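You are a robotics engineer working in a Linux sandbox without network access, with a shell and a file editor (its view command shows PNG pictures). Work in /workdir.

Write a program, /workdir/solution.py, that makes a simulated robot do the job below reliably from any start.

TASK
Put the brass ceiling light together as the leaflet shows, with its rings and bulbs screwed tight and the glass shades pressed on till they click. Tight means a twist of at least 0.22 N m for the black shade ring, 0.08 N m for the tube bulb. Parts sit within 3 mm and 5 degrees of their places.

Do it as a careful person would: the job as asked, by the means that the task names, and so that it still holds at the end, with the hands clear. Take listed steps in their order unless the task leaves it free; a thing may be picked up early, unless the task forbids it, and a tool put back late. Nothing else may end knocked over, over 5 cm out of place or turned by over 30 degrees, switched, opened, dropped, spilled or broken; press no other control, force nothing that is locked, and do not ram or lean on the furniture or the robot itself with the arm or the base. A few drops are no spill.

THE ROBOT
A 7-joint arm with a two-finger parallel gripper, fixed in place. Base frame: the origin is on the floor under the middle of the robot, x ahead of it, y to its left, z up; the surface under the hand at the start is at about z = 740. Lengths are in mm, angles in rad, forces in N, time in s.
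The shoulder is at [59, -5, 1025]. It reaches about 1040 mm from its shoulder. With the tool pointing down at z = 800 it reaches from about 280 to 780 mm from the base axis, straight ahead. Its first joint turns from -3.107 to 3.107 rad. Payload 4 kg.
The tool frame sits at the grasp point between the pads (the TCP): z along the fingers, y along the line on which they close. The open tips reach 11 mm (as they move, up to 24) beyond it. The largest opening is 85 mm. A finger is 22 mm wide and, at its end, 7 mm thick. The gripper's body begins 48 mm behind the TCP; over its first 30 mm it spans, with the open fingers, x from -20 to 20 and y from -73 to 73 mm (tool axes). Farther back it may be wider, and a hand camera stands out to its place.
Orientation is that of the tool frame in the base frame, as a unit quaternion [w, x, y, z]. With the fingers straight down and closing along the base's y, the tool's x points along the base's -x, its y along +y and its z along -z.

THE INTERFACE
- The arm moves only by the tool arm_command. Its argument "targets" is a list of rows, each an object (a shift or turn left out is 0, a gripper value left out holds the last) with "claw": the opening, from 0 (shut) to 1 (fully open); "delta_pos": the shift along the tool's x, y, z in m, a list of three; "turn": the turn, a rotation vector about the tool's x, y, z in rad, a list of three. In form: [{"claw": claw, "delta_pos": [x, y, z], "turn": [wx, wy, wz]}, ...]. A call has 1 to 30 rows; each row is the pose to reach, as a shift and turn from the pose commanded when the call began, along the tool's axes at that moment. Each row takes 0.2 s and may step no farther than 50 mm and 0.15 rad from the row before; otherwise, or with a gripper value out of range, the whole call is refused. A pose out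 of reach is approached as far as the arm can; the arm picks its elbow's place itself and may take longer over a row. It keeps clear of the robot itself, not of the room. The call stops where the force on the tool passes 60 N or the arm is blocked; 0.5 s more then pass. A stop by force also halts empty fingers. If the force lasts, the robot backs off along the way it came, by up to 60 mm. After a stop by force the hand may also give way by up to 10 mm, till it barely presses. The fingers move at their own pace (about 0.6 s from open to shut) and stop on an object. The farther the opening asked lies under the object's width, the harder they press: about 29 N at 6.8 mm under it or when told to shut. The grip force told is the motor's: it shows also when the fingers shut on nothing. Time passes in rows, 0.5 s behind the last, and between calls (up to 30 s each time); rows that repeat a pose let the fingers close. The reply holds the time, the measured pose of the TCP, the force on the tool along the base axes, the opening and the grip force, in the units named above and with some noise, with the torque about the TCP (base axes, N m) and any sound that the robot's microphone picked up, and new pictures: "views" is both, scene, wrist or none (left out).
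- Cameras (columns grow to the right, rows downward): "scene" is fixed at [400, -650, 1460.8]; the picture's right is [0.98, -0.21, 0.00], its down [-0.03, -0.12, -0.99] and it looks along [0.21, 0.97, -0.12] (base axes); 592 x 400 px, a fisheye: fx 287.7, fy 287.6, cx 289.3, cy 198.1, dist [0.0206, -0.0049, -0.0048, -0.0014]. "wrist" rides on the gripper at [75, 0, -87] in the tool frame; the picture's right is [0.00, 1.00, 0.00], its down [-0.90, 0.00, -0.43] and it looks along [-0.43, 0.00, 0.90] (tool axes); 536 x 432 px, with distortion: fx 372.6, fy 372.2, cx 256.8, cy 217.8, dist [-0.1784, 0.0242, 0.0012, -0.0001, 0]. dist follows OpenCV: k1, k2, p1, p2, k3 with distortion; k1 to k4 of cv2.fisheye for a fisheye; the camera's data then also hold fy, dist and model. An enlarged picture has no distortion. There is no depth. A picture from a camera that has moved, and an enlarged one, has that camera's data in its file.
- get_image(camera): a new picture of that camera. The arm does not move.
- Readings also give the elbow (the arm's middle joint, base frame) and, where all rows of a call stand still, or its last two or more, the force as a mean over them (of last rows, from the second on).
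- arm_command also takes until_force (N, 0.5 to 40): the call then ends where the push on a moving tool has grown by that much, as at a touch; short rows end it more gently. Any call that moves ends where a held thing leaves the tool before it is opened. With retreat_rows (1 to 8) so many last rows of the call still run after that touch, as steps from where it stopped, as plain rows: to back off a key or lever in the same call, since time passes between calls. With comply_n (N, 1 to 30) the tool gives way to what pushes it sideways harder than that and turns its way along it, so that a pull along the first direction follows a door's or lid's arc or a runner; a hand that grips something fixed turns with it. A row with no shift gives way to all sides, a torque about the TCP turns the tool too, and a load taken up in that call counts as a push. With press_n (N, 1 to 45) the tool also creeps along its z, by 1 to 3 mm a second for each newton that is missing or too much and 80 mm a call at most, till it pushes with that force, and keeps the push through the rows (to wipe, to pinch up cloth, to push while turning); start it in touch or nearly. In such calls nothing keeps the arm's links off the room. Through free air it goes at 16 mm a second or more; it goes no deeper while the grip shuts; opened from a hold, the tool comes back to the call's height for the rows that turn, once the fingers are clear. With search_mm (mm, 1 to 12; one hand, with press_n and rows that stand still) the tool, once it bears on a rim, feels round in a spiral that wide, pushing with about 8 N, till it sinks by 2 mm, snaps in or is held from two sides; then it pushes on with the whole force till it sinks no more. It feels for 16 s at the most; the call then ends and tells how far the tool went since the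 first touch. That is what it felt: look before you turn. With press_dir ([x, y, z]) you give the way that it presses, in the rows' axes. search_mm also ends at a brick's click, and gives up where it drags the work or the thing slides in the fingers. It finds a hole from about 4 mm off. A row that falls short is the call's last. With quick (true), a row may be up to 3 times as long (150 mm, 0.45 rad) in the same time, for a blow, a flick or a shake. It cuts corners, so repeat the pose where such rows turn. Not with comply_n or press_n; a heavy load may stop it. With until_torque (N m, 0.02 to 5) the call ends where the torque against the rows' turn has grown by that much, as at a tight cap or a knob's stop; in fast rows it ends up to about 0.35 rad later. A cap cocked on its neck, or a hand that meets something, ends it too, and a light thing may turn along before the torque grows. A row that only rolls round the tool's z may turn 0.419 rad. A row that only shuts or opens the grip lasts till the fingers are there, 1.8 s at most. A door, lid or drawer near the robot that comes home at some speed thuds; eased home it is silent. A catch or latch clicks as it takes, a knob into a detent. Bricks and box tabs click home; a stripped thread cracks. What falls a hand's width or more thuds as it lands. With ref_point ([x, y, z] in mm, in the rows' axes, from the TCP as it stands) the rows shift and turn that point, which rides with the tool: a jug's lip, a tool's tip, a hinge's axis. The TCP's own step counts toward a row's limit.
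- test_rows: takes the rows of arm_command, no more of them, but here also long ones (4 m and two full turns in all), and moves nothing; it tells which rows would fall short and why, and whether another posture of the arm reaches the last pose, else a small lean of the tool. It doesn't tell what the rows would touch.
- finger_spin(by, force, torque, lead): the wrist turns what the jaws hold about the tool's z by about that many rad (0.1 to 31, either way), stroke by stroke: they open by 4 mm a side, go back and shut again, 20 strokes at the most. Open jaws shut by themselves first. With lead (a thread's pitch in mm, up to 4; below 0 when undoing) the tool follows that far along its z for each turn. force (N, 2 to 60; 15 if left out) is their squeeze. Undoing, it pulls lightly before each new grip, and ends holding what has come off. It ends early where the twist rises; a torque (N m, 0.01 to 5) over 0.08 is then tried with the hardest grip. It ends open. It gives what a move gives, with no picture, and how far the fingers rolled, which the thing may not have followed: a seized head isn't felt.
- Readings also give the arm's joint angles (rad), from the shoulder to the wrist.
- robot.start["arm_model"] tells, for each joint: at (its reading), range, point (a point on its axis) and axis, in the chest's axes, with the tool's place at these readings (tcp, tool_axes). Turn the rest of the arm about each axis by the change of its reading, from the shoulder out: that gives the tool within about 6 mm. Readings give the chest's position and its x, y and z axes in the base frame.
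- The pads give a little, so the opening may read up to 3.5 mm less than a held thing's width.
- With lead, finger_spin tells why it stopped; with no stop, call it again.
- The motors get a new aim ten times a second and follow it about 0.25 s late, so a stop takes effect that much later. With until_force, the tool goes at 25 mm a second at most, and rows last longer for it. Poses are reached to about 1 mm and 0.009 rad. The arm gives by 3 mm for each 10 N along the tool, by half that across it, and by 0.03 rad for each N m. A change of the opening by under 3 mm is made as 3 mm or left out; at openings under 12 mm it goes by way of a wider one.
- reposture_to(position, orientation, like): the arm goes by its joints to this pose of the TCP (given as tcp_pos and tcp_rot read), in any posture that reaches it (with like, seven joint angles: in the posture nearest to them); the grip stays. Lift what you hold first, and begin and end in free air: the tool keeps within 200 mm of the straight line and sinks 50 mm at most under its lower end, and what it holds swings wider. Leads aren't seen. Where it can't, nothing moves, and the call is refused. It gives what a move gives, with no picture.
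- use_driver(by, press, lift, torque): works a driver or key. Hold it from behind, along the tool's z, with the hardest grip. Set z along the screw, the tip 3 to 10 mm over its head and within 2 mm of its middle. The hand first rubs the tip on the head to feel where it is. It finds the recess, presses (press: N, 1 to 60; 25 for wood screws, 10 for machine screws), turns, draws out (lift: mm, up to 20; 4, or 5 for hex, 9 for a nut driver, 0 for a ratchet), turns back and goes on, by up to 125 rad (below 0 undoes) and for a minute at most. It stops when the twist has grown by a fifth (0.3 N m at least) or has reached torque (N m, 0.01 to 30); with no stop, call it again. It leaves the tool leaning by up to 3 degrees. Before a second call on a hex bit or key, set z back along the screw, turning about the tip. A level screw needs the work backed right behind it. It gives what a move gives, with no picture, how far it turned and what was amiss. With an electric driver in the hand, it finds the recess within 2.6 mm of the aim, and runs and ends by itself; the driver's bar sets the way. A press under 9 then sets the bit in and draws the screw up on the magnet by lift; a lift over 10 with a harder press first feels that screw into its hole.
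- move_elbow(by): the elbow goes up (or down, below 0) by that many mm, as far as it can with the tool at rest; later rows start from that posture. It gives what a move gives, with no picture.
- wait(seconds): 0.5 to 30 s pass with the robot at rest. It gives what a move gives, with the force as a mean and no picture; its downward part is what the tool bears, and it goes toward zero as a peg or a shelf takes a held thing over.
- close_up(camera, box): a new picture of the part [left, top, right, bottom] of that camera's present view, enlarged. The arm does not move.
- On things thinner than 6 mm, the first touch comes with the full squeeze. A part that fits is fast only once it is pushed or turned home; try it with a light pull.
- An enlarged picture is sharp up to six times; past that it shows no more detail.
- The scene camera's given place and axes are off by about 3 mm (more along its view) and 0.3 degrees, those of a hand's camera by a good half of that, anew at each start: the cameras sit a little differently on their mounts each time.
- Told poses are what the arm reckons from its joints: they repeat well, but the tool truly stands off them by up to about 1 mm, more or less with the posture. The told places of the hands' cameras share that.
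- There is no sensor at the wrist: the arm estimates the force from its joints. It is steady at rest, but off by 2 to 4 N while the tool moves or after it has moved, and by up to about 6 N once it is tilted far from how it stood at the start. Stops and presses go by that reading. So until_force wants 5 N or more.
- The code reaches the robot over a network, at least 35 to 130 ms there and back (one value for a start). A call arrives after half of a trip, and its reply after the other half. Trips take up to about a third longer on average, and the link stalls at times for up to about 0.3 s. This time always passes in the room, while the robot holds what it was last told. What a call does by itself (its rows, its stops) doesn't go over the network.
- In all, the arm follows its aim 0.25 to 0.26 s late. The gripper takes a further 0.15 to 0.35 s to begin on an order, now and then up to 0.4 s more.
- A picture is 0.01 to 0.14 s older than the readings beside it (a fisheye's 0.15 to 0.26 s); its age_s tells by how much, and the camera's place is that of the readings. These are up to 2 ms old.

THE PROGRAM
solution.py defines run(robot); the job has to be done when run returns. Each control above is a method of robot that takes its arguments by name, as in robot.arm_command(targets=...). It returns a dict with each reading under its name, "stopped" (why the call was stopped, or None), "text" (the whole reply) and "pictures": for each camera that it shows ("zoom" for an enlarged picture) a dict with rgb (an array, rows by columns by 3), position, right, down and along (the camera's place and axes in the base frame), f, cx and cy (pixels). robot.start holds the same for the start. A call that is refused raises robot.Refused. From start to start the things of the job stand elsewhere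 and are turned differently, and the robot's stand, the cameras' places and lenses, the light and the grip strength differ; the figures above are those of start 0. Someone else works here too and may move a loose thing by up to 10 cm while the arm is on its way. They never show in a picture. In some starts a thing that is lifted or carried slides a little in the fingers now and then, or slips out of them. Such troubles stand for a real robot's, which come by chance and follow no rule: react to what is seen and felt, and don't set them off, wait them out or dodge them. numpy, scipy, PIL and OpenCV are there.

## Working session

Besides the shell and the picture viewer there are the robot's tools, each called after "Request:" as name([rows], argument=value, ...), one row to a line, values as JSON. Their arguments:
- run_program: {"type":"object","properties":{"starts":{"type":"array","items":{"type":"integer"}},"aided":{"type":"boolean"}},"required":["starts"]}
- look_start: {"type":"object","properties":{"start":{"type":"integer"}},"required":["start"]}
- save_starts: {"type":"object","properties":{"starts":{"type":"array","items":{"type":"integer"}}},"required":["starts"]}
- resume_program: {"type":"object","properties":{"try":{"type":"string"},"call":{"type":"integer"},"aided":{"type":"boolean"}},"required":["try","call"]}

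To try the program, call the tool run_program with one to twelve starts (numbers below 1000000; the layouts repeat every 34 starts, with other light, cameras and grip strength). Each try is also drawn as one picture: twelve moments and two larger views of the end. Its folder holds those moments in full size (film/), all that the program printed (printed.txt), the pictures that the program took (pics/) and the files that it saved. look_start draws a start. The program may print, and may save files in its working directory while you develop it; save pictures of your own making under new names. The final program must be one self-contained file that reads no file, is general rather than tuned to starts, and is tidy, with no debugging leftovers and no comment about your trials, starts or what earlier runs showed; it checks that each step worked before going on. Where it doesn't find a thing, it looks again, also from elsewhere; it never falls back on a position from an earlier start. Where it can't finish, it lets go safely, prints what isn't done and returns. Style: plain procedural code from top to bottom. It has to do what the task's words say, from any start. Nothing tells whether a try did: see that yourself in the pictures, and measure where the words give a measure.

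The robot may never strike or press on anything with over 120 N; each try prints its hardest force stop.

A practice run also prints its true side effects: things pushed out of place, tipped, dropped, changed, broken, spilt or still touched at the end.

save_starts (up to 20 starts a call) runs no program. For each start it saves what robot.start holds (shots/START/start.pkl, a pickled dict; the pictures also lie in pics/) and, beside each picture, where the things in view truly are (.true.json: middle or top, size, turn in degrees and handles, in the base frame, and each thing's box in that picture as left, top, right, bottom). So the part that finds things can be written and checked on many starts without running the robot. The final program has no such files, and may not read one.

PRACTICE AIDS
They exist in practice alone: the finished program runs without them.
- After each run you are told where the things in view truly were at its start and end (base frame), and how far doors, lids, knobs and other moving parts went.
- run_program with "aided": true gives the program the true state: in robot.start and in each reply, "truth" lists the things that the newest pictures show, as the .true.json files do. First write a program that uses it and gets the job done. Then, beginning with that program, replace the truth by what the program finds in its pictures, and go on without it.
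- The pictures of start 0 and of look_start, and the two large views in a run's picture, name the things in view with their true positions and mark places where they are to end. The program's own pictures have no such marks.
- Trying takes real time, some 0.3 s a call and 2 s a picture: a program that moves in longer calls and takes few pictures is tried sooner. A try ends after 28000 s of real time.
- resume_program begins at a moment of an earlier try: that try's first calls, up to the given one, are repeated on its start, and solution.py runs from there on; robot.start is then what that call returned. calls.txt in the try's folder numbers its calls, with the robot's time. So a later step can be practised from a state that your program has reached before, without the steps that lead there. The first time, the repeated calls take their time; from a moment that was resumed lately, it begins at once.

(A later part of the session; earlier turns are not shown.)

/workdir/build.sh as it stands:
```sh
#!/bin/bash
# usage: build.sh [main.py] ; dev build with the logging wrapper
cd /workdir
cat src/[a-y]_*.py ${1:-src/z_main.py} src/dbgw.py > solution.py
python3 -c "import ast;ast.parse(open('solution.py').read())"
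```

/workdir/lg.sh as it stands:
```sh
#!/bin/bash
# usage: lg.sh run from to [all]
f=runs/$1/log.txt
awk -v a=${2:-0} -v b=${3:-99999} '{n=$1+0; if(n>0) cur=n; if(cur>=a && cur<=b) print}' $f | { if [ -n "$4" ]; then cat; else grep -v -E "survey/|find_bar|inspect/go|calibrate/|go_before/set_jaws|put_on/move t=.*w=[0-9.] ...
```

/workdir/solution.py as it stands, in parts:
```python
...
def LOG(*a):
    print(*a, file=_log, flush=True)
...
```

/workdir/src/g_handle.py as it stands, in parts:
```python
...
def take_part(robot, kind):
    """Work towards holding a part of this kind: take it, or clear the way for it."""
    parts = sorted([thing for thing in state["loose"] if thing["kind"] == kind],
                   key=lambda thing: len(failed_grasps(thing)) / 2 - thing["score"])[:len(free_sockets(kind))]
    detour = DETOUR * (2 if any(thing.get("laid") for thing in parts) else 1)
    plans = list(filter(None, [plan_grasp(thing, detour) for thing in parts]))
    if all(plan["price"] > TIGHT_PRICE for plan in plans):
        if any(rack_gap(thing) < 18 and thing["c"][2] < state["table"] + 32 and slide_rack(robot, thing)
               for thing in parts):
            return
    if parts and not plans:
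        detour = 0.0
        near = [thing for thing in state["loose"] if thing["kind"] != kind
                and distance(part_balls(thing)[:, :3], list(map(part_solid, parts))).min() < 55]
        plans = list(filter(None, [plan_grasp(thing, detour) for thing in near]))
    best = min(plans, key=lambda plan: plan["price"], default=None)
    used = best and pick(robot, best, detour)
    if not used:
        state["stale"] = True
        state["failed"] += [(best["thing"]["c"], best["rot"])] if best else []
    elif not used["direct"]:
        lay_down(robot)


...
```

Request:
run_program(starts=[41,42,13,14,16,17,18,20,21,22,23,25], aided=true)

```text
start 41: the program ran to its end; ended at 1417 s after 552 calls; force stops 0; side effects: none; picture: runs/034_start41/film.png
truly, at the start (base frame, mm): brass light bar middle [506.0, 251.0, 779.0], turned -45.0 degrees; brass shade gallery middle [677.0, -2.0, 747.0], turned -99.0 degrees; brass shade gallery middle [186.0, 336.0, 747.0], turned -112.0 degrees; brass shade gallery middle [407.0, 617.0, 747.0], turned -14.0 degrees; black shade ring middle [486.0, 448.0, 746.0], turned 38.0 degrees; tube bulb middle [423.0, 153.0, 752.0], turned 103.0 degrees; green glass shade middle [344.0, 280.0, 769.0], turned 23.0 degrees; black shade ring middle [675.0, 233.0, 746.0], turned -85.0 degrees; tube bulb middle [582.0, 340.0, 752.0], turned -76.0 degrees; green glass shade middle [471.0, -19.0, 769.0], turned -106.0 degrees; black shade ring middle [529.0, 75.0, 746.0], turned 6.0 degrees; tube bulb middle [362.0, 376.0, 752.0], turned 27.0 degrees; green glass shade middle [762.0, 96.0, 769.0], turned -65.0 degrees; bulb rack middle [350.0, 442.0, 753.0], turned -45.0 degrees
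truly, at the end (base frame, mm): brass light bar middle [506.0, 251.0, 779.0], turned -45.0 degrees; brass shade gallery middle [588.0, 170.0, 787.0], turned 113.0 degrees; brass shade gallery middle [507.0, 250.0, 787.0], turned -83.0 degrees; brass shade gallery middle [424.0, 331.0, 787.0], turned -82.0 degrees; black shade ring middle [486.0, 448.0, 746.0], turned 38.0 degrees; tube bulb middle [423.0, 153.0, 752.0], turned 103.0 degrees; green glass shade middle [344.0, 280.0, 769.0], turned 23.0 degrees; black shade ring middle [675.0, 233.0, 746.0], turned -85.0 degrees; tube bulb middle [549.0, 349.0, 753.0], turned -179.0 degrees; green glass shade middle [471.0, -19.0, 769.0], turned -106.0 degrees; black shade ring middle [529.0, 75.0, 746.0], turned 6.0 degrees; tube bulb middle [362.0, 376.0, 752.0], turned 27.0 degrees; green glass shade middle [762.0, 96.0, 769.0], turned -65.0 degrees; ceiling light leaflet middle [711.0, 441.0, 873.0], turned -48.0 degrees; bulb rack middle [350.0, 442.0, 753.0], turned -45.0 degrees
The ceiling light is put together.

start 42: the program ran to its end; ended at 2352 s after 901 calls; force stops 0; side effects: none; picture: runs/034_start42/film.png
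truly, at the start (base frame, mm): brass light bar middle [585.0, -30.0, 779.0], turned -90.0 degrees; brass shade gallery middle [689.0, -100.0, 747.0], turned 44.0 degrees; brass shade gallery middle [469.0, 68.0, 747.0], turned 159.0 degrees; brass shade gallery middle [584.0, 337.0, 747.0], turned 133.0 degrees; black shade ring middle [378.0, -53.0, 746.0], turned -165.0 degrees; tube bulb middle [420.0, 258.0, 752.0], turned -126.0 degrees; green glass shade middle [684.0, 127.0, 769.0], turned -126.0 degrees; black shade ring middle [505.0, -326.0, 746.0], turned -30.0 degrees; tube bulb middle [726.0, 226.0, 752.0], turned 36.0 degrees; green glass shade middle [378.0, -180.0, 769.0], turned -45.0 degrees; black shade ring middle [589.0, -342.0, 746.0], turned -29.0 degrees; tube bulb middle [459.0, -55.0, 752.0], turned -73.0 degrees; green glass shade middle [729.0, -322.0, 769.0], turned -124.0 degrees; bulb rack middle [610.0, 215.0, 753.0], turned -90.0 degrees
truly, at the end (base frame, mm): brass light bar middle [585.0, -30.0, 779.0], turned -90.0 degrees; brass shade gallery middle [455.0, 151.0, 747.0], turned 140.0 degrees; brass shade gallery middle [585.0, -145.0, 787.0], turned -39.0 degrees; brass shade gallery middle [586.0, -31.0, 811.0], turned 147.0 degrees; black shade ring middle [378.0, -53.0, 746.0], turned -165.0 degrees; tube bulb middle [420.0, 258.0, 752.0], turned -126.0 degrees; green glass shade middle [688.0, 130.0, 769.0], turned 56.0 degrees; black shade ring middle [505.0, -326.0, 746.0], turned -30.0 degrees; tube bulb middle [726.0, 226.0, 752.0], turned 36.0 degrees; green glass shade middle [378.0, -180.0, 769.0], turned -45.0 degrees; black shade ring middle [589.0, -342.0, 746.0], turned -29.0 degrees; tube bulb middle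 [459.0, -55.0, 752.0], turned -73.0 degrees; green glass shade middle [729.0, -322.0, 769.0], turned -124.0 degrees; bulb rack middle [610.0, 215.0, 753.0], turned -90.0 degrees; ceiling light leaflet middle [873.0, 64.0, 873.0], turned -93.0 degrees
Not done: no further gallery could be found, taken or put on. Still to mount: 1 x gallery, 3 x ring, 3 x bulb, 3 x shade.

start 13: the program ran to its end; ended at 1056 s after 441 calls; force stops 0; side effects: none; picture: runs/034_start13/film.png
truly, at the start (base frame, mm): brass light bar middle [628.0, 150.0, 779.0], turned 87.0 degrees; brass shade gallery middle [755.0, -5.0, 747.0], turned 164.0 degrees; brass shade gallery middle [454.0, 165.0, 747.0], turned -50.0 degrees; brass shade gallery middle [631.0, 465.0, 747.0], turned -103.0 degrees; black shade ring middle [489.0, -35.0, 746.0], turned 162.0 degrees; tube bulb middle [739.0, 75.0, 752.0], turned 13.0 degrees; green glass shade middle [470.0, 353.0, 769.0], turned 44.0 degrees; black shade ring middle [791.0, -104.0, 746.0], turned -9.0 degrees; tube bulb middle [426.0, 258.0, 752.0], turned -69.0 degrees; green glass shade middle [604.0, -202.0, 769.0], turned -105.0 degrees; black shade ring middle [537.0, 129.0, 746.0], turned -88.0 degrees; tube bulb middle [551.0, 366.0, 752.0], turned -90.0 degrees; green glass shade middle [738.0, 192.0, 769.0], turned 91.0 degrees; bulb rack middle [660.0, 365.0, 753.0], turned -90.0 degrees
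truly, at the end (base frame, mm): brass light bar middle [628.0, 150.0, 779.0], turned 87.0 degrees; brass shade gallery middle [629.0, 151.0, 787.0], turned 165.0 degrees; brass shade gallery middle [623.0, 35.0, 787.0], turned -175.0 degrees; brass shade gallery middle [635.0, 265.0, 787.0], turned 167.0 degrees; black shade ring middle [489.0, -35.0, 746.0], turned 162.0 degrees; tube bulb middle [739.0, 75.0, 752.0], turned 13.0 degrees; green glass shade middle [470.0, 353.0, 769.0], turned 44.0 degrees; black shade ring middle [791.0, -104.0, 746.0], turned -9.0 degrees; tube bulb middle [426.0, 258.0, 752.0], turned -69.0 degrees; green glass shade middle [604.0, -202.0, 769.0], turned -105.0 degrees; black shade ring middle [526.0, 111.0, 746.0], turned -54.0 degrees; tube bulb middle [551.0, 366.0, 752.0], turned -90.0 degrees; green glass shade middle [738.0, 192.0, 769.0], turned 91.0 degrees; bulb rack middle [660.0, 365.0, 753.0], turned -90.0 degrees; ceiling light leaflet middle [936.0, 180.0, 873.0], turned -83.0 degrees
The ceiling light is put together.

start 14: the program ran to its end; ended at 1442 s after 549 calls; force stops 0; side effects: none; picture: runs/034_start14/film.png
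truly, at the start (base frame, mm): brass light bar middle [563.0, -18.0, 779.0], turned -82.0 degrees; brass shade gallery middle [417.0, -301.0, 747.0], turned 31.0 degrees; brass shade gallery middle [374.0, 4.0, 747.0], turned 58.0 degrees; brass shade gallery middle [580.0, 300.0, 747.0], turned 74.0 degrees; black shade ring middle [463.0, 312.0, 746.0], turned -10.0 degrees; tube bulb middle [432.0, 102.0, 752.0], turned -43.0 degrees; green glass shade middle [699.0, 75.0, 769.0], turned -92.0 degrees; black shade ring middle [700.0, -168.0, 746.0], turned -177.0 degrees; tube bulb middle [787.0, 345.0, 752.0], turned -15.0 degrees; green glass shade middle [564.0, -271.0, 769.0], turned -48.0 degrees; black shade ring middle [426.0, -178.0, 746.0], turned 126.0 degrees; tube bulb middle [410.0, 197.0, 752.0], turned 44.0 degrees; green glass shade middle [731.0, -285.0, 769.0], turned -138.0 degrees; bulb rack middle [610.0, 215.0, 753.0], turned -90.0 degrees; cable grommet middle [635.0, 547.0, 747.0], turned -90.0 degrees
truly, at the end (base frame, mm): brass light bar middle [563.0, -18.0, 779.0], turned -82.0 degrees; brass shade gallery middle [562.0, -17.0, 787.0], turned 77.0 degrees; brass shade gallery middle [546.0, 96.0, 787.0], turned 13.0 degrees; brass shade gallery middle [578.0, -131.0, 787.0], turned -6.0 degrees; black shade ring middle [463.0, 312.0, 746.0], turned -10.0 degrees; tube bulb middle [432.0, 102.0, 752.0], turned -43.0 degrees; green glass shade middle [706.0, 79.0, 769.0], turned 87.0 degrees; black shade ring middle [700.0, -168.0, 746.0], turned -177.0 degrees; tube bulb middle [787.0, 345.0, 752.0], turned -15.0 degrees; green glass shade middle [564.0, -271.0, 769.0], turned -48.0 degrees; black shade ring middle [426.0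, -178.0, 746.0], turned 126.0 degrees; tube bulb middle [410.0, 197.0, 752.0], turned 44.0 degrees; green glass shade middle [731.0, -285.0, 769.0], turned -138.0 degrees; ceiling light leaflet middle [886.0, 30.0, 873.0], turned -93.0 degrees; bulb rack middle [620.0, 240.0, 753.0], turned -92.0 degrees
The ceiling light is put together.

start 16: the program ran to its end; ended at 1028 s after 437 calls; force stops 0; side effects: none; picture: runs/034_start16/film.png
truly, at the start (base frame, mm): brass light bar middle [500.0, 67.0, 779.0], turned -90.0 degrees; brass shade gallery middle [404.0, 114.0, 747.0], turned 149.0 degrees; brass shade gallery middle [373.0, -18.0, 747.0], turned 123.0 degrees; brass shade gallery middle [477.0, 411.0, 747.0], turned 13.0 degrees; black shade ring middle [611.0, -93.0, 746.0], turned 159.0 degrees; tube bulb middle [594.0, 184.0, 752.0], turned 119.0 degrees; green glass shade middle [620.0, 76.0, 769.0], turned -56.0 degrees; black shade ring middle [319.0, 123.0, 746.0], turned 93.0 degrees; tube bulb middle [692.0, 243.0, 753.0], turned -174.0 degrees; green glass shade middle [354.0, -258.0, 769.0], turned 96.0 degrees; black shade ring middle [665.0, -255.0, 746.0], turned -59.0 degrees; tube bulb middle [685.0, 409.0, 752.0], turned 141.0 degrees; green glass shade middle [469.0, -182.0, 769.0], turned -78.0 degrees; bulb rack middle [560.0, 315.0, 753.0], turned -90.0 degrees
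truly, at the end (base frame, mm): brass light bar middle [500.0, 67.0, 779.0], turned -90.0 degrees; brass shade gallery middle [500.0, 68.0, 787.0], turned 125.0 degrees; brass shade gallery middle [500.0, -47.0, 787.0], turned -141.0 degrees; brass shade gallery middle [501.0, 183.0, 787.0], turned 145.0 degrees; black shade ring middle [699.0, -115.0, 746.0], turned -108.0 degrees; tube bulb middle [594.0, 184.0, 752.0], turned 119.0 degrees; green glass shade middle [627.0, 41.0, 769.0], turned -79.0 degrees; black shade ring middle [319.0, 123.0, 746.0], turned 93.0 degrees; tube bulb middle [692.0, 243.0, 753.0], turned -175.0 degrees; green glass shade middle [354.0, -258.0, 769.0], turned 96.0 degrees; black shade ring middle [665.0, -255.0, 746.0], turned -59.0 degrees; tube bulb middle [685.0, 409.0, 752.0], turned 141.0 degrees; green glass shade middle [469.0, -182.0, 769.0], turned -78.0 degrees; ceiling light leaflet middle [820.0, 110.0, 873.0], turned -93.0 degrees; bulb rack middle [560.0, 315.0, 753.0], turned -90.0 degrees
The ceiling light is put together.

start 17: the program ran to its end; ended at 1190 s after 495 calls; force stops 0; side effects: none; picture: runs/034_start17/film.png
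truly, at the start (base frame, mm): brass light bar middle [523.0, 28.0, 779.0], turned -90.0 degrees; brass shade gallery middle [383.0, -182.0, 747.0], turned 150.0 degrees; brass shade gallery middle [618.0, 60.0, 747.0], turned -74.0 degrees; brass shade gallery middle [392.0, -8.0, 747.0], turned -58.0 degrees; black shade ring middle [361.0, -93.0, 746.0], turned -105.0 degrees; tube bulb middle [399.0, 129.0, 752.0], turned -49.0 degrees; green glass shade middle [384.0, 345.0, 769.0], turned 123.0 degrees; black shade ring middle [631.0, -52.0, 746.0], turned 1.0 degrees; tube bulb middle [629.0, 175.0, 752.0], turned -3.0 degrees; green glass shade middle [545.0, -306.0, 769.0], turned 111.0 degrees; black shade ring middle [495.0, -191.0, 746.0], turned 123.0 degrees; tube bulb middle [558.0, 363.0, 752.0], turned -149.0 degrees; green glass shade middle [703.0, -218.0, 769.0], turned -66.0 degrees; ceiling light leaflet middle [806.0, 71.0, 873.0], turned -92.0 degrees
truly, at the end (base frame, mm): brass light bar middle [523.0, 28.0, 779.0], turned -90.0 degrees; brass shade gallery middle [524.0, 144.0, 787.0], turned -4.0 degrees; brass shade gallery middle [524.0, -86.0, 787.0], turned 58.0 degrees; brass shade gallery middle [524.0, 29.0, 787.0], turned -55.0 degrees; black shade ring middle [361.0, -93.0, 746.0], turned -105.0 degrees; tube bulb middle [399.0, 129.0, 752.0], turned -49.0 degrees; green glass shade middle [384.0, 345.0, 769.0], turned 123.0 degrees; black shade ring middle [625.0, -48.0, 746.0], turned 18.0 degrees; tube bulb middle [629.0, 175.0, 752.0], turned -3.0 degrees; green glass shade middle [583.0, -265.0, 769.0], turned -61.0 degrees; black shade ring middle [495.0, -191.0, 746.0], turned 123.0 degrees; tube bulb middle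 [558.0, 363.0, 752.0], turned -149.0 degrees; green glass shade middle [703.0, -218.0, 769.0], turned -66.0 degrees; ceiling light leaflet middle [806.0, 71.0, 873.0], turned -92.0 degrees; bulb rack middle [560.0, 265.0, 753.0], turned -90.0 degrees
The ceiling light is put together.

start 18: the program ran to its end; ended at 1536 s after 581 calls; force stops 0; side effects: none; picture: runs/034_start18/film.png
truly, at the start (base frame, mm): brass light bar middle [535.0, 120.0, 779.0], turned -90.0 degrees; brass shade gallery middle [652.0, -55.0, 747.0], turned 80.0 degrees; brass shade gallery middle [679.0, -168.0, 747.0], turned -169.0 degrees; brass shade gallery middle [579.0, 461.0, 747.0], turned -12.0 degrees; black shade ring middle [364.0, 271.0, 746.0], turned 105.0 degrees; tube bulb middle [356.0, 133.0, 752.0], turned 104.0 degrees; green glass shade middle [381.0, 382.0, 769.0], turned -24.0 degrees; black shade ring middle [424.0, 141.0, 746.0], turned 178.0 degrees; tube bulb middle [643.0, 91.0, 752.0], turned -155.0 degrees; green glass shade middle [478.0, -139.0, 769.0], turned -36.0 degrees; black shade ring middle [648.0, 167.0, 746.0], turned -6.0 degrees; tube bulb middle [468.0, 460.0, 752.0], turned -83.0 degrees; green glass shade middle [414.0, 8.0, 769.0], turned -2.0 degrees; ceiling light leaflet middle [834.0, 183.0, 873.0], turned -94.0 degrees; bulb rack middle [560.0, 365.0, 753.0], turned -90.0 degrees
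truly, at the end (base frame, mm): brass light bar middle [535.0, 120.0, 779.0], turned -90.0 degrees; brass shade gallery middle [536.0, 5.0, 787.0], turned 178.0 degrees; brass shade gallery middle [534.0, 235.0, 787.0], turned -103.0 degrees; brass shade gallery middle [534.0, 121.0, 787.0], turned 1.0 degrees; black shade ring middle [364.0, 271.0, 746.0], turned 105.0 degrees; tube bulb middle [356.0, 133.0, 752.0], turned 104.0 degrees; green glass shade middle [381.0, 382.0, 769.0], turned -24.0 degrees; black shade ring middle [424.0, 141.0, 746.0], turned 178.0 degrees; tube bulb middle [643.0, 91.0, 752.0], turned -155.0 degrees; green glass shade middle [478.0, -139.0, 769.0], turned -36.0 degrees; black shade ring middle [648.0, 167.0, 746.0], turned -6.0 degrees; tube bulb middle [474.0, 462.0, 753.0], turned 7.0 degrees; green glass shade middle [414.0, 8.0, 769.0], turned -2.0 degrees; ceiling light leaflet middle [834.0, 183.0, 873.0], turned -94.0 degrees; bulb rack middle [560.0, 390.0, 753.0], turned -91.0 degrees
The ceiling light is put together.

start 20: the program ran to its end; ended at 1252 s after 521 calls; force stops 0; side effects: none; picture: runs/034_start20/film.png
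truly, at the start (base frame, mm): brass light bar middle [635.0, 120.0, 779.0], turned -90.0 degrees; brass shade gallery middle [802.0, -205.0, 747.0], turned -171.0 degrees; brass shade gallery middle [463.0, 38.0, 747.0], turned 4.0 degrees; brass shade gallery middle [447.0, 453.0, 747.0], turned -109.0 degrees; black shade ring middle [518.0, 241.0, 746.0], turned -170.0 degrees; tube bulb middle [759.0, 224.0, 752.0], turned 113.0 degrees; green glass shade middle [683.0, 496.0, 769.0], turned -71.0 degrees; black shade ring middle [425.0, 227.0, 746.0], turned -33.0 degrees; tube bulb middle [540.0, 107.0, 752.0], turned -92.0 degrees; green glass shade middle [493.0, -60.0, 769.0], turned -98.0 degrees; black shade ring middle [499.0, -154.0, 746.0], turned -86.0 degrees; tube bulb middle [474.0, 336.0, 752.0], turned -147.0 degrees; green glass shade middle [683.0, -203.0, 769.0], turned -157.0 degrees
truly, at the end (base frame, mm): brass light bar middle [635.0, 120.0, 779.0], turned -90.0 degrees; brass shade gallery middle [636.0, 236.0, 787.0], turned -105.0 degrees; brass shade gallery middle [636.0, 121.0, 787.0], turned 39.0 degrees; brass shade gallery middle [635.0, 6.0, 787.0], turned -70.0 degrees; black shade ring middle [518.0, 241.0, 746.0], turned -170.0 degrees; tube bulb middle [759.0, 224.0, 752.0], turned 113.0 degrees; green glass shade middle [683.0, 496.0, 769.0], turned -71.0 degrees; black shade ring middle [425.0, 227.0, 746.0], turned -33.0 degrees; tube bulb middle [540.0, 107.0, 752.0], turned -92.0 degrees; green glass shade middle [493.0, -60.0, 769.0], turned -98.0 degrees; black shade ring middle [499.0, -154.0, 746.0], turned -86.0 degrees; tube bulb middle [474.0, 336.0, 752.0], turned -147.0 degrees; bulb rack middle [660.0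, 365.0, 753.0], turned -90.0 degrees; ceiling light leaflet middle [934.0, 225.0, 873.0], turned -96.0 degrees
The ceiling light is put together.

start 21: the program ran to its end; ended at 1504 s after 556 calls; force stops 0; side effects: none; picture: runs/034_start21/film.png
truly, at the start (base frame, mm): brass light bar middle [585.0, -30.0, 779.0], turned -90.0 degrees; brass shade gallery middle [499.0, -230.0, 747.0], turned -92.0 degrees; brass shade gallery middle [435.0, -41.0, 747.0], turned -29.0 degrees; brass shade gallery middle [703.0, 16.0, 747.0], turned 13.0 degrees; black shade ring middle [488.0, 106.0, 746.0], turned -175.0 degrees; tube bulb middle [402.0, 103.0, 752.0], turned 81.0 degrees; green glass shade middle [596.0, 378.0, 769.0], turned -45.0 degrees; black shade ring middle [412.0, -287.0, 746.0], turned -50.0 degrees; tube bulb middle [557.0, 293.0, 752.0], turned 3.0 degrees; green glass shade middle [828.0, -272.0, 769.0], turned 111.0 degrees; black shade ring middle [698.0, -309.0, 746.0], turned -7.0 degrees; tube bulb middle [706.0, 121.0, 752.0], turned 57.0 degrees; green glass shade middle [704.0, -116.0, 769.0], turned 7.0 degrees; bulb rack middle [610.0, 215.0, 753.0], turned -90.0 degrees
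truly, at the end (base frame, mm): brass light bar middle [585.0, -30.0, 779.0], turned -90.0 degrees; brass shade gallery middle [585.0, -30.0, 787.0], turned -75.0 degrees; brass shade gallery middle [585.0, 85.0, 787.0], turned 150.0 degrees; brass shade gallery middle [586.0, -146.0, 787.0], turned 15.0 degrees; black shade ring middle [488.0, 106.0, 746.0], turned -175.0 degrees; tube bulb middle [402.0, 103.0, 752.0], turned 81.0 degrees; green glass shade middle [596.0, 378.0, 769.0], turned -45.0 degrees; black shade ring middle [412.0, -287.0, 746.0], turned -50.0 degrees; tube bulb middle [557.0, 293.0, 752.0], turned 3.0 degrees; green glass shade middle [828.0, -272.0, 769.0], turned 111.0 degrees; black shade ring middle [698.0, -309.0, 746.0], turned -7.0 degrees; tube bulb middle [706.0, 121.0, 752.0], turned 57.0 degrees; green glass shade middle [704.0, -116.0, 769.0], turned 7.0 degrees; bulb rack middle [610.0, 234.0, 753.0], turned -90.0 degrees; ceiling light leaflet middle [882.0, 43.0, 873.0], turned -84.0 degrees
The ceiling light is put together.

start 22: the program ran to its end; ended at 1652 s after 615 calls; force stops 0; side effects: none; picture: runs/034_start22/film.png
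truly, at the start (base frame, mm): brass light bar middle [574.0, 16.0, 779.0], turned 95.0 degrees; brass shade gallery middle [466.0, -81.0, 747.0], turned -90.0 degrees; brass shade gallery middle [381.0, 339.0, 747.0], turned -179.0 degrees; brass shade gallery middle [447.0, 186.0, 747.0], turned 118.0 degrees; black shade ring middle [789.0, 378.0, 746.0], turned -136.0 degrees; tube bulb middle [598.0, 233.0, 752.0], turned 171.0 degrees; green glass shade middle [466.0, 347.0, 769.0], turned 166.0 degrees; black shade ring middle [716.0, 128.0, 746.0], turned -166.0 degrees; tube bulb middle [415.0, 70.0, 752.0], turned -74.0 degrees; green glass shade middle [688.0, -211.0, 769.0], turned 89.0 degrees; black shade ring middle [408.0, -185.0, 746.0], turned -104.0 degrees; tube bulb middle [561.0, 414.0, 752.0], turned -14.0 degrees; green glass shade middle [562.0, -245.0, 769.0], turned 6.0 degrees
truly, at the end (base frame, mm): brass light bar middle [574.0, 16.0, 779.0], turned 95.0 degrees; brass shade gallery middle [574.0, 18.0, 787.0], turned -53.0 degrees; brass shade gallery middle [564.0, 132.0, 787.0], turned -166.0 degrees; brass shade gallery middle [584.0, -97.0, 787.0], turned 85.0 degrees; black shade ring middle [789.0, 378.0, 746.0], turned -136.0 degrees; tube bulb middle [598.0, 233.0, 752.0], turned 171.0 degrees; green glass shade middle [466.0, 347.0, 769.0], turned 166.0 degrees; black shade ring middle [716.0, 128.0, 746.0], turned -166.0 degrees; tube bulb middle [415.0, 70.0, 752.0], turned -74.0 degrees; green glass shade middle [688.0, -211.0, 769.0], turned 89.0 degrees; black shade ring middle [408.0, -185.0, 746.0], turned -104.0 degrees; tube bulb middle [561.0, 414.0, 752.0], turned -14.0 degrees; green glass shade middle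 [562.0, -245.0, 769.0], turned 6.0 degrees; ceiling light leaflet middle [857.0, 96.0, 873.0], turned -91.0 degrees; bulb rack middle [610.0, 315.0, 753.0], turned -90.0 degrees
The ceiling light is put together.

start 23: the program ran to its end; ended at 1303 s after 522 calls; force stops 0; side effects: none; picture: runs/034_start23/film.png
truly, at the start (base frame, mm): brass light bar middle [516.0, 109.0, 779.0], turned -85.0 degrees; brass shade gallery middle [407.0, -119.0, 747.0], turned 4.0 degrees; brass shade gallery middle [671.0, 46.0, 747.0], turned -167.0 degrees; brass shade gallery middle [372.0, 434.0, 747.0], turned 67.0 degrees; black shade ring middle [338.0, 316.0, 746.0], turned -98.0 degrees; tube bulb middle [633.0, 176.0, 752.0], turned -8.0 degrees; green glass shade middle [545.0, 487.0, 769.0], turned -101.0 degrees; black shade ring middle [412.0, 93.0, 746.0], turned -158.0 degrees; tube bulb middle [738.0, 361.0, 752.0], turned -21.0 degrees; green glass shade middle [602.0, -199.0, 769.0], turned -162.0 degrees; black shade ring middle [422.0, 159.0, 746.0], turned 4.0 degrees; tube bulb middle [390.0, 217.0, 752.0], turned 32.0 degrees; green glass shade middle [649.0, -68.0, 769.0], turned 128.0 degrees
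truly, at the end (base frame, mm): brass light bar middle [516.0, 109.0, 779.0], turned -85.0 degrees; brass shade gallery middle [516.0, 110.0, 787.0], turned 38.0 degrees; brass shade gallery middle [505.0, 223.0, 787.0], turned 69.0 degrees; brass shade gallery middle [527.0, -5.0, 787.0], turned 35.0 degrees; black shade ring middle [338.0, 316.0, 746.0], turned -98.0 degrees; tube bulb middle [633.0, 176.0, 752.0], turned -8.0 degrees; green glass shade middle [545.0, 487.0, 769.0], turned -101.0 degrees; black shade ring middle [412.0, 93.0, 746.0], turned -158.0 degrees; tube bulb middle [738.0, 361.0, 752.0], turned -21.0 degrees; green glass shade middle [602.0, -199.0, 769.0], turned -162.0 degrees; black shade ring middle [422.0, 159.0, 746.0], turned 4.0 degrees; tube bulb middle [390.0, 217.0, 752.0], turned 32.0 degrees; green glass shade middle [667.0, -87.0, 769.0], turned -46.0 degrees; ceiling light leaflet middle [850.0, 85.0, 873.0], turned -92.0 degrees; bulb rack middle [560.0, 365.0, 753.0], turned -90.0 degrees
The ceiling light is put together.

start 25: the program ran to its end; ended at 1137 s after 460 calls; force stops 0; side effects: none; picture: runs/034_start25/film.png
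truly, at the start (base frame, mm): brass light bar middle [587.0, -36.0, 779.0], turned 71.0 degrees; brass shade gallery middle [414.0, -237.0, 747.0], turned 82.0 degrees; brass shade gallery middle [315.0, 69.0, 747.0], turned -145.0 degrees; brass shade gallery middle [439.0, -34.0, 747.0], turned -10.0 degrees; black shade ring middle [340.0, -13.0, 746.0], turned 161.0 degrees; tube bulb middle [802.0, 178.0, 752.0], turned 163.0 degrees; green glass shade middle [566.0, 315.0, 769.0], turned -75.0 degrees; black shade ring middle [474.0, -329.0, 746.0], turned 73.0 degrees; tube bulb middle [368.0, 281.0, 752.0], turned -34.0 degrees; green glass shade middle [585.0, -296.0, 769.0], turned -153.0 degrees; black shade ring middle [407.0, -354.0, 746.0], turned 103.0 degrees; tube bulb middle [426.0, 63.0, 752.0], turned 49.0 degrees; green glass shade middle [418.0, -119.0, 769.0], turned -123.0 degrees; ceiling light leaflet middle [844.0, -106.0, 873.0], turned -87.0 degrees; bulb rack middle [560.0, 215.0, 753.0], turned -90.0 degrees
truly, at the end (base frame, mm): brass light bar middle [586.0, -36.0, 779.0], turned 71.0 degrees; brass shade gallery middle [624.0, 74.0, 787.0], turned -172.0 degrees; brass shade gallery middle [549.0, -145.0, 787.0], turned 129.0 degrees; brass shade gallery middle [587.0, -36.0, 787.0], turned 1.0 degrees; black shade ring middle [340.0, -13.0, 746.0], turned 161.0 degrees; tube bulb middle [802.0, 178.0, 752.0], turned 163.0 degrees; green glass shade middle [566.0, 315.0, 769.0], turned -75.0 degrees; black shade ring middle [474.0, -329.0, 746.0], turned 73.0 degrees; tube bulb middle [368.0, 281.0, 752.0], turned -34.0 degrees; green glass shade middle [585.0, -296.0, 769.0], turned -153.0 degrees; black shade ring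 middle [407.0, -354.0, 746.0], turned 103.0 degrees; tube bulb middle [426.0, 63.0, 752.0], turned 49.0 degrees; green glass shade middle [418.0, -119.0, 769.0], turned -123.0 degrees; bulb rack middle [560.0, 215.0, 753.0], turned -90.0 degrees; ceiling light leaflet middle [844.0, -106.0, 873.0], turned -87.0 degrees
The ceiling light is put together.
```

```bash
cd /workdir; grep -h "^felt" runs/034_start*/log.txt | awk '{print int($2+0.5)}' | sort -n | uniq -c | awk '{printf "%s:%s  ", $2, $1}'; echo; W=150 ./lg.sh 034_start42 0 9999 | grep -E "DROP|felt|^stray|underside|STOP|TOUCH|press/set" | cut -c1-150 | head -50
```

```text
30:5  31:34  32:6  39:14  40:21  
DROP 1 [-22.14 39.12 2.4 ]
felt 30.8
felt 30.7
stray [584.83 -94.47 772.93] 3 {'gallery', 'c': ([ 595.13, -109.1 , 780.19]), 'a': ([-0.3 , -0.02, 0.96])} 0.29911628
stray [585.73 30.98 772.93] 3 {'gallery', 'c': ([557.84, 15.76, 771.16]), 'a': ([0.01, 0. , 1. ])} 0.64243364
 109 put_on/put_on/move t=265 p=[585.3, -31.6, 801.4] F=[0.3, 0.6, 1.1] w=57.5 uf7 TOUCH r23
underside gallery 40.4 (0, 0)
 115 measure_seat/feel_seat/move t=276 p=[584.7, -31.5, 817.6] F=[0.0, 0.9, -0.2] w=38.0 uf8 TOUCH r4
felt 39.7
 126 pick/lift/move t=296 p=[558.0, 15.7, 818.7] F=[-0.6, 0.7, -1.9] w=56.1 uf12 TOUCH r9
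 127 pick/lift/move t=299 p=[559.1, 16.3, 792.6] F=[-0.6, 0.4, -2.4] w=56.1 uf12 TOUCH r12
stray [585.25 -94.28 772.93] 3 {'gallery', 'c': ([ 595.31, -108.75, 778.77]), 'a': ([-0.3 , -0.03, 0.96])} 0.3063081360804721
stray [585.75 31.17 772.93] 3 {'gallery', 'c': ([557.85, 16.25, 770.62]), 'a': ([0.01, 0. , 1. ])} 0.66942656
DROP 2 [19.26 4.81 35.25]
felt 30.6
stray [585.29 -94.74 772.93] 3 {'gallery', 'c': ([ 568.67, -112.85, 772.93]), 'a': ([-0.06, 0. , 1. ])} 0.2952189855252234
stray [585.93 30.72 772.93] 3 {'gallery', 'c': ([557.92, 15.98, 771.28]), 'a': ([0.01, 0. , 1. ])} 0.66916907
 255 pick/lift/move t=640 p=[558.7, 16.6, 813.4] F=[1.2, 0.5, -1.9] w=56.1 uf12 TOUCH r8
 256 pick/lift/move t=643 p=[558.5, 15.6, 796.7] F=[-0.1, 0.3, -1.7] w=56.1 uf12 TOUCH r9
stray [584.94 -94.33 772.93] 3 {'gallery', 'c': ([ 595.03, -109.35, 779.25]), 'a': ([-0.3 , -0.03, 0.95])} 0.2862815195742167
stray [585.62 31.12 772.93] 3 {'gallery', 'c': ([556.88, 15.61, 771.25]), 'a': ([0.01, 0.01, 1. ])} 0.6730203
 306 pick/lift/move t=789 p=[556.6, 16.0, 805.3] F=[-0.6, 2.0, -1.1] w=56.1 uf12 TOUCH r7
stray [584.98 -94.47 772.93] 3 {'gallery', 'c': ([ 594.92, -108.87, 778.9 ]), 'a': ([-0.29, -0.03, 0.96])} 0.2922551
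stray [585.65 30.99 772.93] 3 {'gallery', 'c': ([558.37, 16.23, 770.86]), 'a': ([ 0.02, -0.01, 1. ])} 0.6731768
 358 pick/lift/move t=946 p=[558.5, 16.6, 815.4] F=[-0.6, 3.3, -2.7] w=56.1 uf12 TOUCH r9
 359 pick/lift/move t=949 p=[559.4, 16.0, 798.9] F=[-1.7, -0.1, -0.5] w=56.1 uf12 TOUCH r9
stray [584.8 -94.58 772.93] 3 {'gallery', 'c': ([ 597.03, -109.61, 779.07]), 'a': ([0.43, 0.18, 0.89])} 0.30318224
stray [585.52 30.87 772.93] 3 {'gallery', 'c': ([556.93, 15.29, 771.16]), 'a': ([0.01, 0. , 1. ])} 0.669948
 429 pick/lift/move t=1131 p=[556.2, 15.3, 804.3] F=[-0.8, -0.6, -2.4] w=56.1 uf12 TOUCH r7
 430 pick/lift/move t=1133 p=[556.5, 15.0, 793.4] F=[-0.9, 1.6, -0.8] w=56.1 uf12 TOUCH r7
stray [585.2 -94.6 772.93] 3 {'gallery', 'c': ([ 597.92, -106.24, 778.9 ]), 'a': ([0.27, 0.3 , 0.92])} 0.29025814
stray [585.72 30.86 772.93] 3 {'gallery', 'c': ([556.78, 14.45, 770.83]), 'a': ([0.01, 0.01, 1. ])} 0.67051893
 481 pick/lift/move t=1286 p=[557.6, 15.2, 807.5] F=[-2.2, -0.1, -1.9] w=56.1 uf12 TOUCH r7
 482 pick/lift/move t=1289 p=[558.1, 14.1, 795.0] F=[-1.3, -0.8, -2.0] w=56.1 uf12 TOUCH r8
stray [533.44 12.36 747.93] 3 {'gallery', 'c': ([554.82, 13.88, 769.3 ]), 'a': ([0.05, 0.06, 1. ])} 0.6212553175541302
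 529 pick/lift/move t=1411 p=[548.3, 17.8, 796.2] F=[-1.4, 2.5, 7.0] w=52.5 uf12 TOUCH r3
 530 pick/lift/move t=1412 p=[547.7, 18.0, 797.3] F=[-2.6, 2.4, 6.0] w=51.7 uf12 TOUCH r3
stray [529.5 0.34 747.93] 3 {'gallery', 'c': ([550.8 , 2.3 , 768.74]), 'a': ([ 0.13, -0.04, 0.99])} 0.5460878204293885
 598 pick/lift/move t=1573 p=[551.1, 1.6, 796.9] F=[-0.2, 1.0, -2.7] w=56.5 uf12 TOUCH r5
stray [533.5 0.38 747.93] 3 {'gallery', 'c': ([551.3 , 1.59, 769.03]), 'a': ([ 0.04, -0.03, 1. ])} 0.611653167556824
stray [533.46 0.64 747.93] 3 {'gallery', 'c': ([550.68, 1.65, 768.82]), 'a': ([ 0.15, -0.04, 0.99])} 0.5352600462885959
 679 pick/lift/move t=1786 p=[551.4, 1.6, 792.4] F=[1.1, 0.5, -0.5] w=56.1 uf12 TOUCH r4
stray [529.31 0.56 747.93] 3 {'gallery', 'c': ([550.41, 1.04, 768.82]), 'a': ([ 0.11, -0.02, 0.99])} 0.5584518078222687
 752 lay_down/move t=1963 p=[523.0, 335.8, 786.4] F=[3.4, -0.7, -1.2] w=56.1 uf7 TOUCH r18
 758 lay_down/move t=1983 p=[422.8, -397.5, 785.5] F=[-0.7, 0.2, -1.2] w=56.1 uf7 TOUCH r18
stray [585. -95.17 772.93] 3 {'gallery', 'c': ([ 596.74, -108.81, 778.77]), 'a': ([-0.43, 0.08, 0.9 ])} 0.3081318
stray [585.65 30.28 772.93] 3 {'gallery', 'c': ([596.87, 46.61, 782.99]), 'a': ([-0.47, 0.14, 0.87])} 0.2899350489094029
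stray [661.32 75.56 747.93] 3 {'gallery', 'c': ([663.71, 76.07, 746.22]), 'a': ([ 0. , 0.06, -1. ])} 0.6352123
 822 put_on/put_on/move t=2175 p=[584.8, -146.7, 801.7] F=[0.7, 0.1, -0.3] w=56.7 uf7 TOUCH r23
underside gallery 40.7 (0, 0)
```

```bash
cd /workdir && python3 - <<'EOF'
def sub(path, old, new):
    s=open(path).read(); assert s.count(old)==1,(path,old,s.count(old)); open(path,'w').write(s.replace(old,new))
sub('src/g_handle.py','''    """Work towards holding a part of this kind: take it, or clear the way for it."""
''','''    """Work towards holding a part of this kind: take it, or clear the way for it.

    A stray gallery goes first, as it could be trapped under the next one that is mounted.
    """
''')
sub('src/g_handle.py','''    best = min(plans, key=lambda plan: plan["price"], default=None)
    used = best''','''    best = min(plans, key=lambda plan: ("stray" not in plan["thing"], plan["price"]), default=None)
    used = best''')
EOF
cat > final.sh <<'EOF'
#!/bin/bash
# the final program: the sources without the logging
cd /workdir
cat src/[a-y]_*.py src/z_main.py | grep -v '^ *LOG(' > solution.py
python3 -c "import ast;ast.parse(open('solution.py').read())"
EOF
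chmod +x final.sh; ./final.sh; wc solution.py; awk 'length>110{print NR": "length}' solution.py | tr '\n' ' '; python3 -m pyflakes solution.py 2>&1 | head; python3 - <<'EOF'
import re
s=open('/workdir/solution.py').read()
for n in re.findall(r'^def (\w+)',s,re.M)+re.findall(r'^([A-Z_]+) =',s,re.M):
    if len(re.findall(r'\b'+n+r'\b',s))<2: print('unused',n)
print(sorted(set(re.findall(r'state\["([^"]+)"\]',s))))
EOF
head -c 900 runs/034_start25/calls.txt; ls runs/034_start25
```

```text
 1561  9593 73205 solution.py
57: 112 534: 114 950: 115 962: 112 
python3.13: No module named pyflakes
unused run
['arm', 'bar', 'camera', 'clicked', 'failed', 'force', 'furniture', 'gripped at', 'held', 'loose', 'overview', 'p', 'q', 'rack shift', 'rot', 'shunned', 'stacks', 'stale', 'table', 'width', 'wood']
1 1.3 s arm_command
2 2.1 s arm_command
3 10.4 s reposture_to
4 11.2 s arm_command
5 13.4 s reposture_to
6 14.2 s arm_command
7 17.2 s reposture_to
8 18.0 s arm_command
9 20.2 s reposture_to
10 21.0 s arm_command
11 23.7 s reposture_to
12 24.5 s arm_command
13 25.9 s reposture_to
14 26.7 s arm_command
15 28.8 s reposture_to
16 29.5 s arm_command
17 31.7 s reposture_to
18 32.5 s arm_command
19 34.7 s reposture_to
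20 35.5 s arm_command
21 38.2 s reposture_to
22 38.9 s arm_command
23 41.9 s reposture_to
24 43.4 s arm_command
25 46.3 s reposture_to
26 47.1 s arm_command
27 70.7 s arm_command
28 71.4 s arm_command
29 75.5 s arm_command
30 76.3 s arm_command
31 80.2 s arm_command
32 81.7 s arm_command
33 85.8 s arm_command
34 86.5 s arm_command
35 88.8 s arm_command
36 91.8 s arm_command
37 92.6 s arm_command
38 93.9 s arm_command
39 94.9 s arm_command
40 99.5 s arm_command
41 101.3 s arm_commcalls.txt
film
film.png
log.txt
pics
printed.txt
shots.pkl
solution.py
```

```bash
cd /workdir && cp -r src tmp/src_c8b && ./build.sh && echo built
```

```text
built
```

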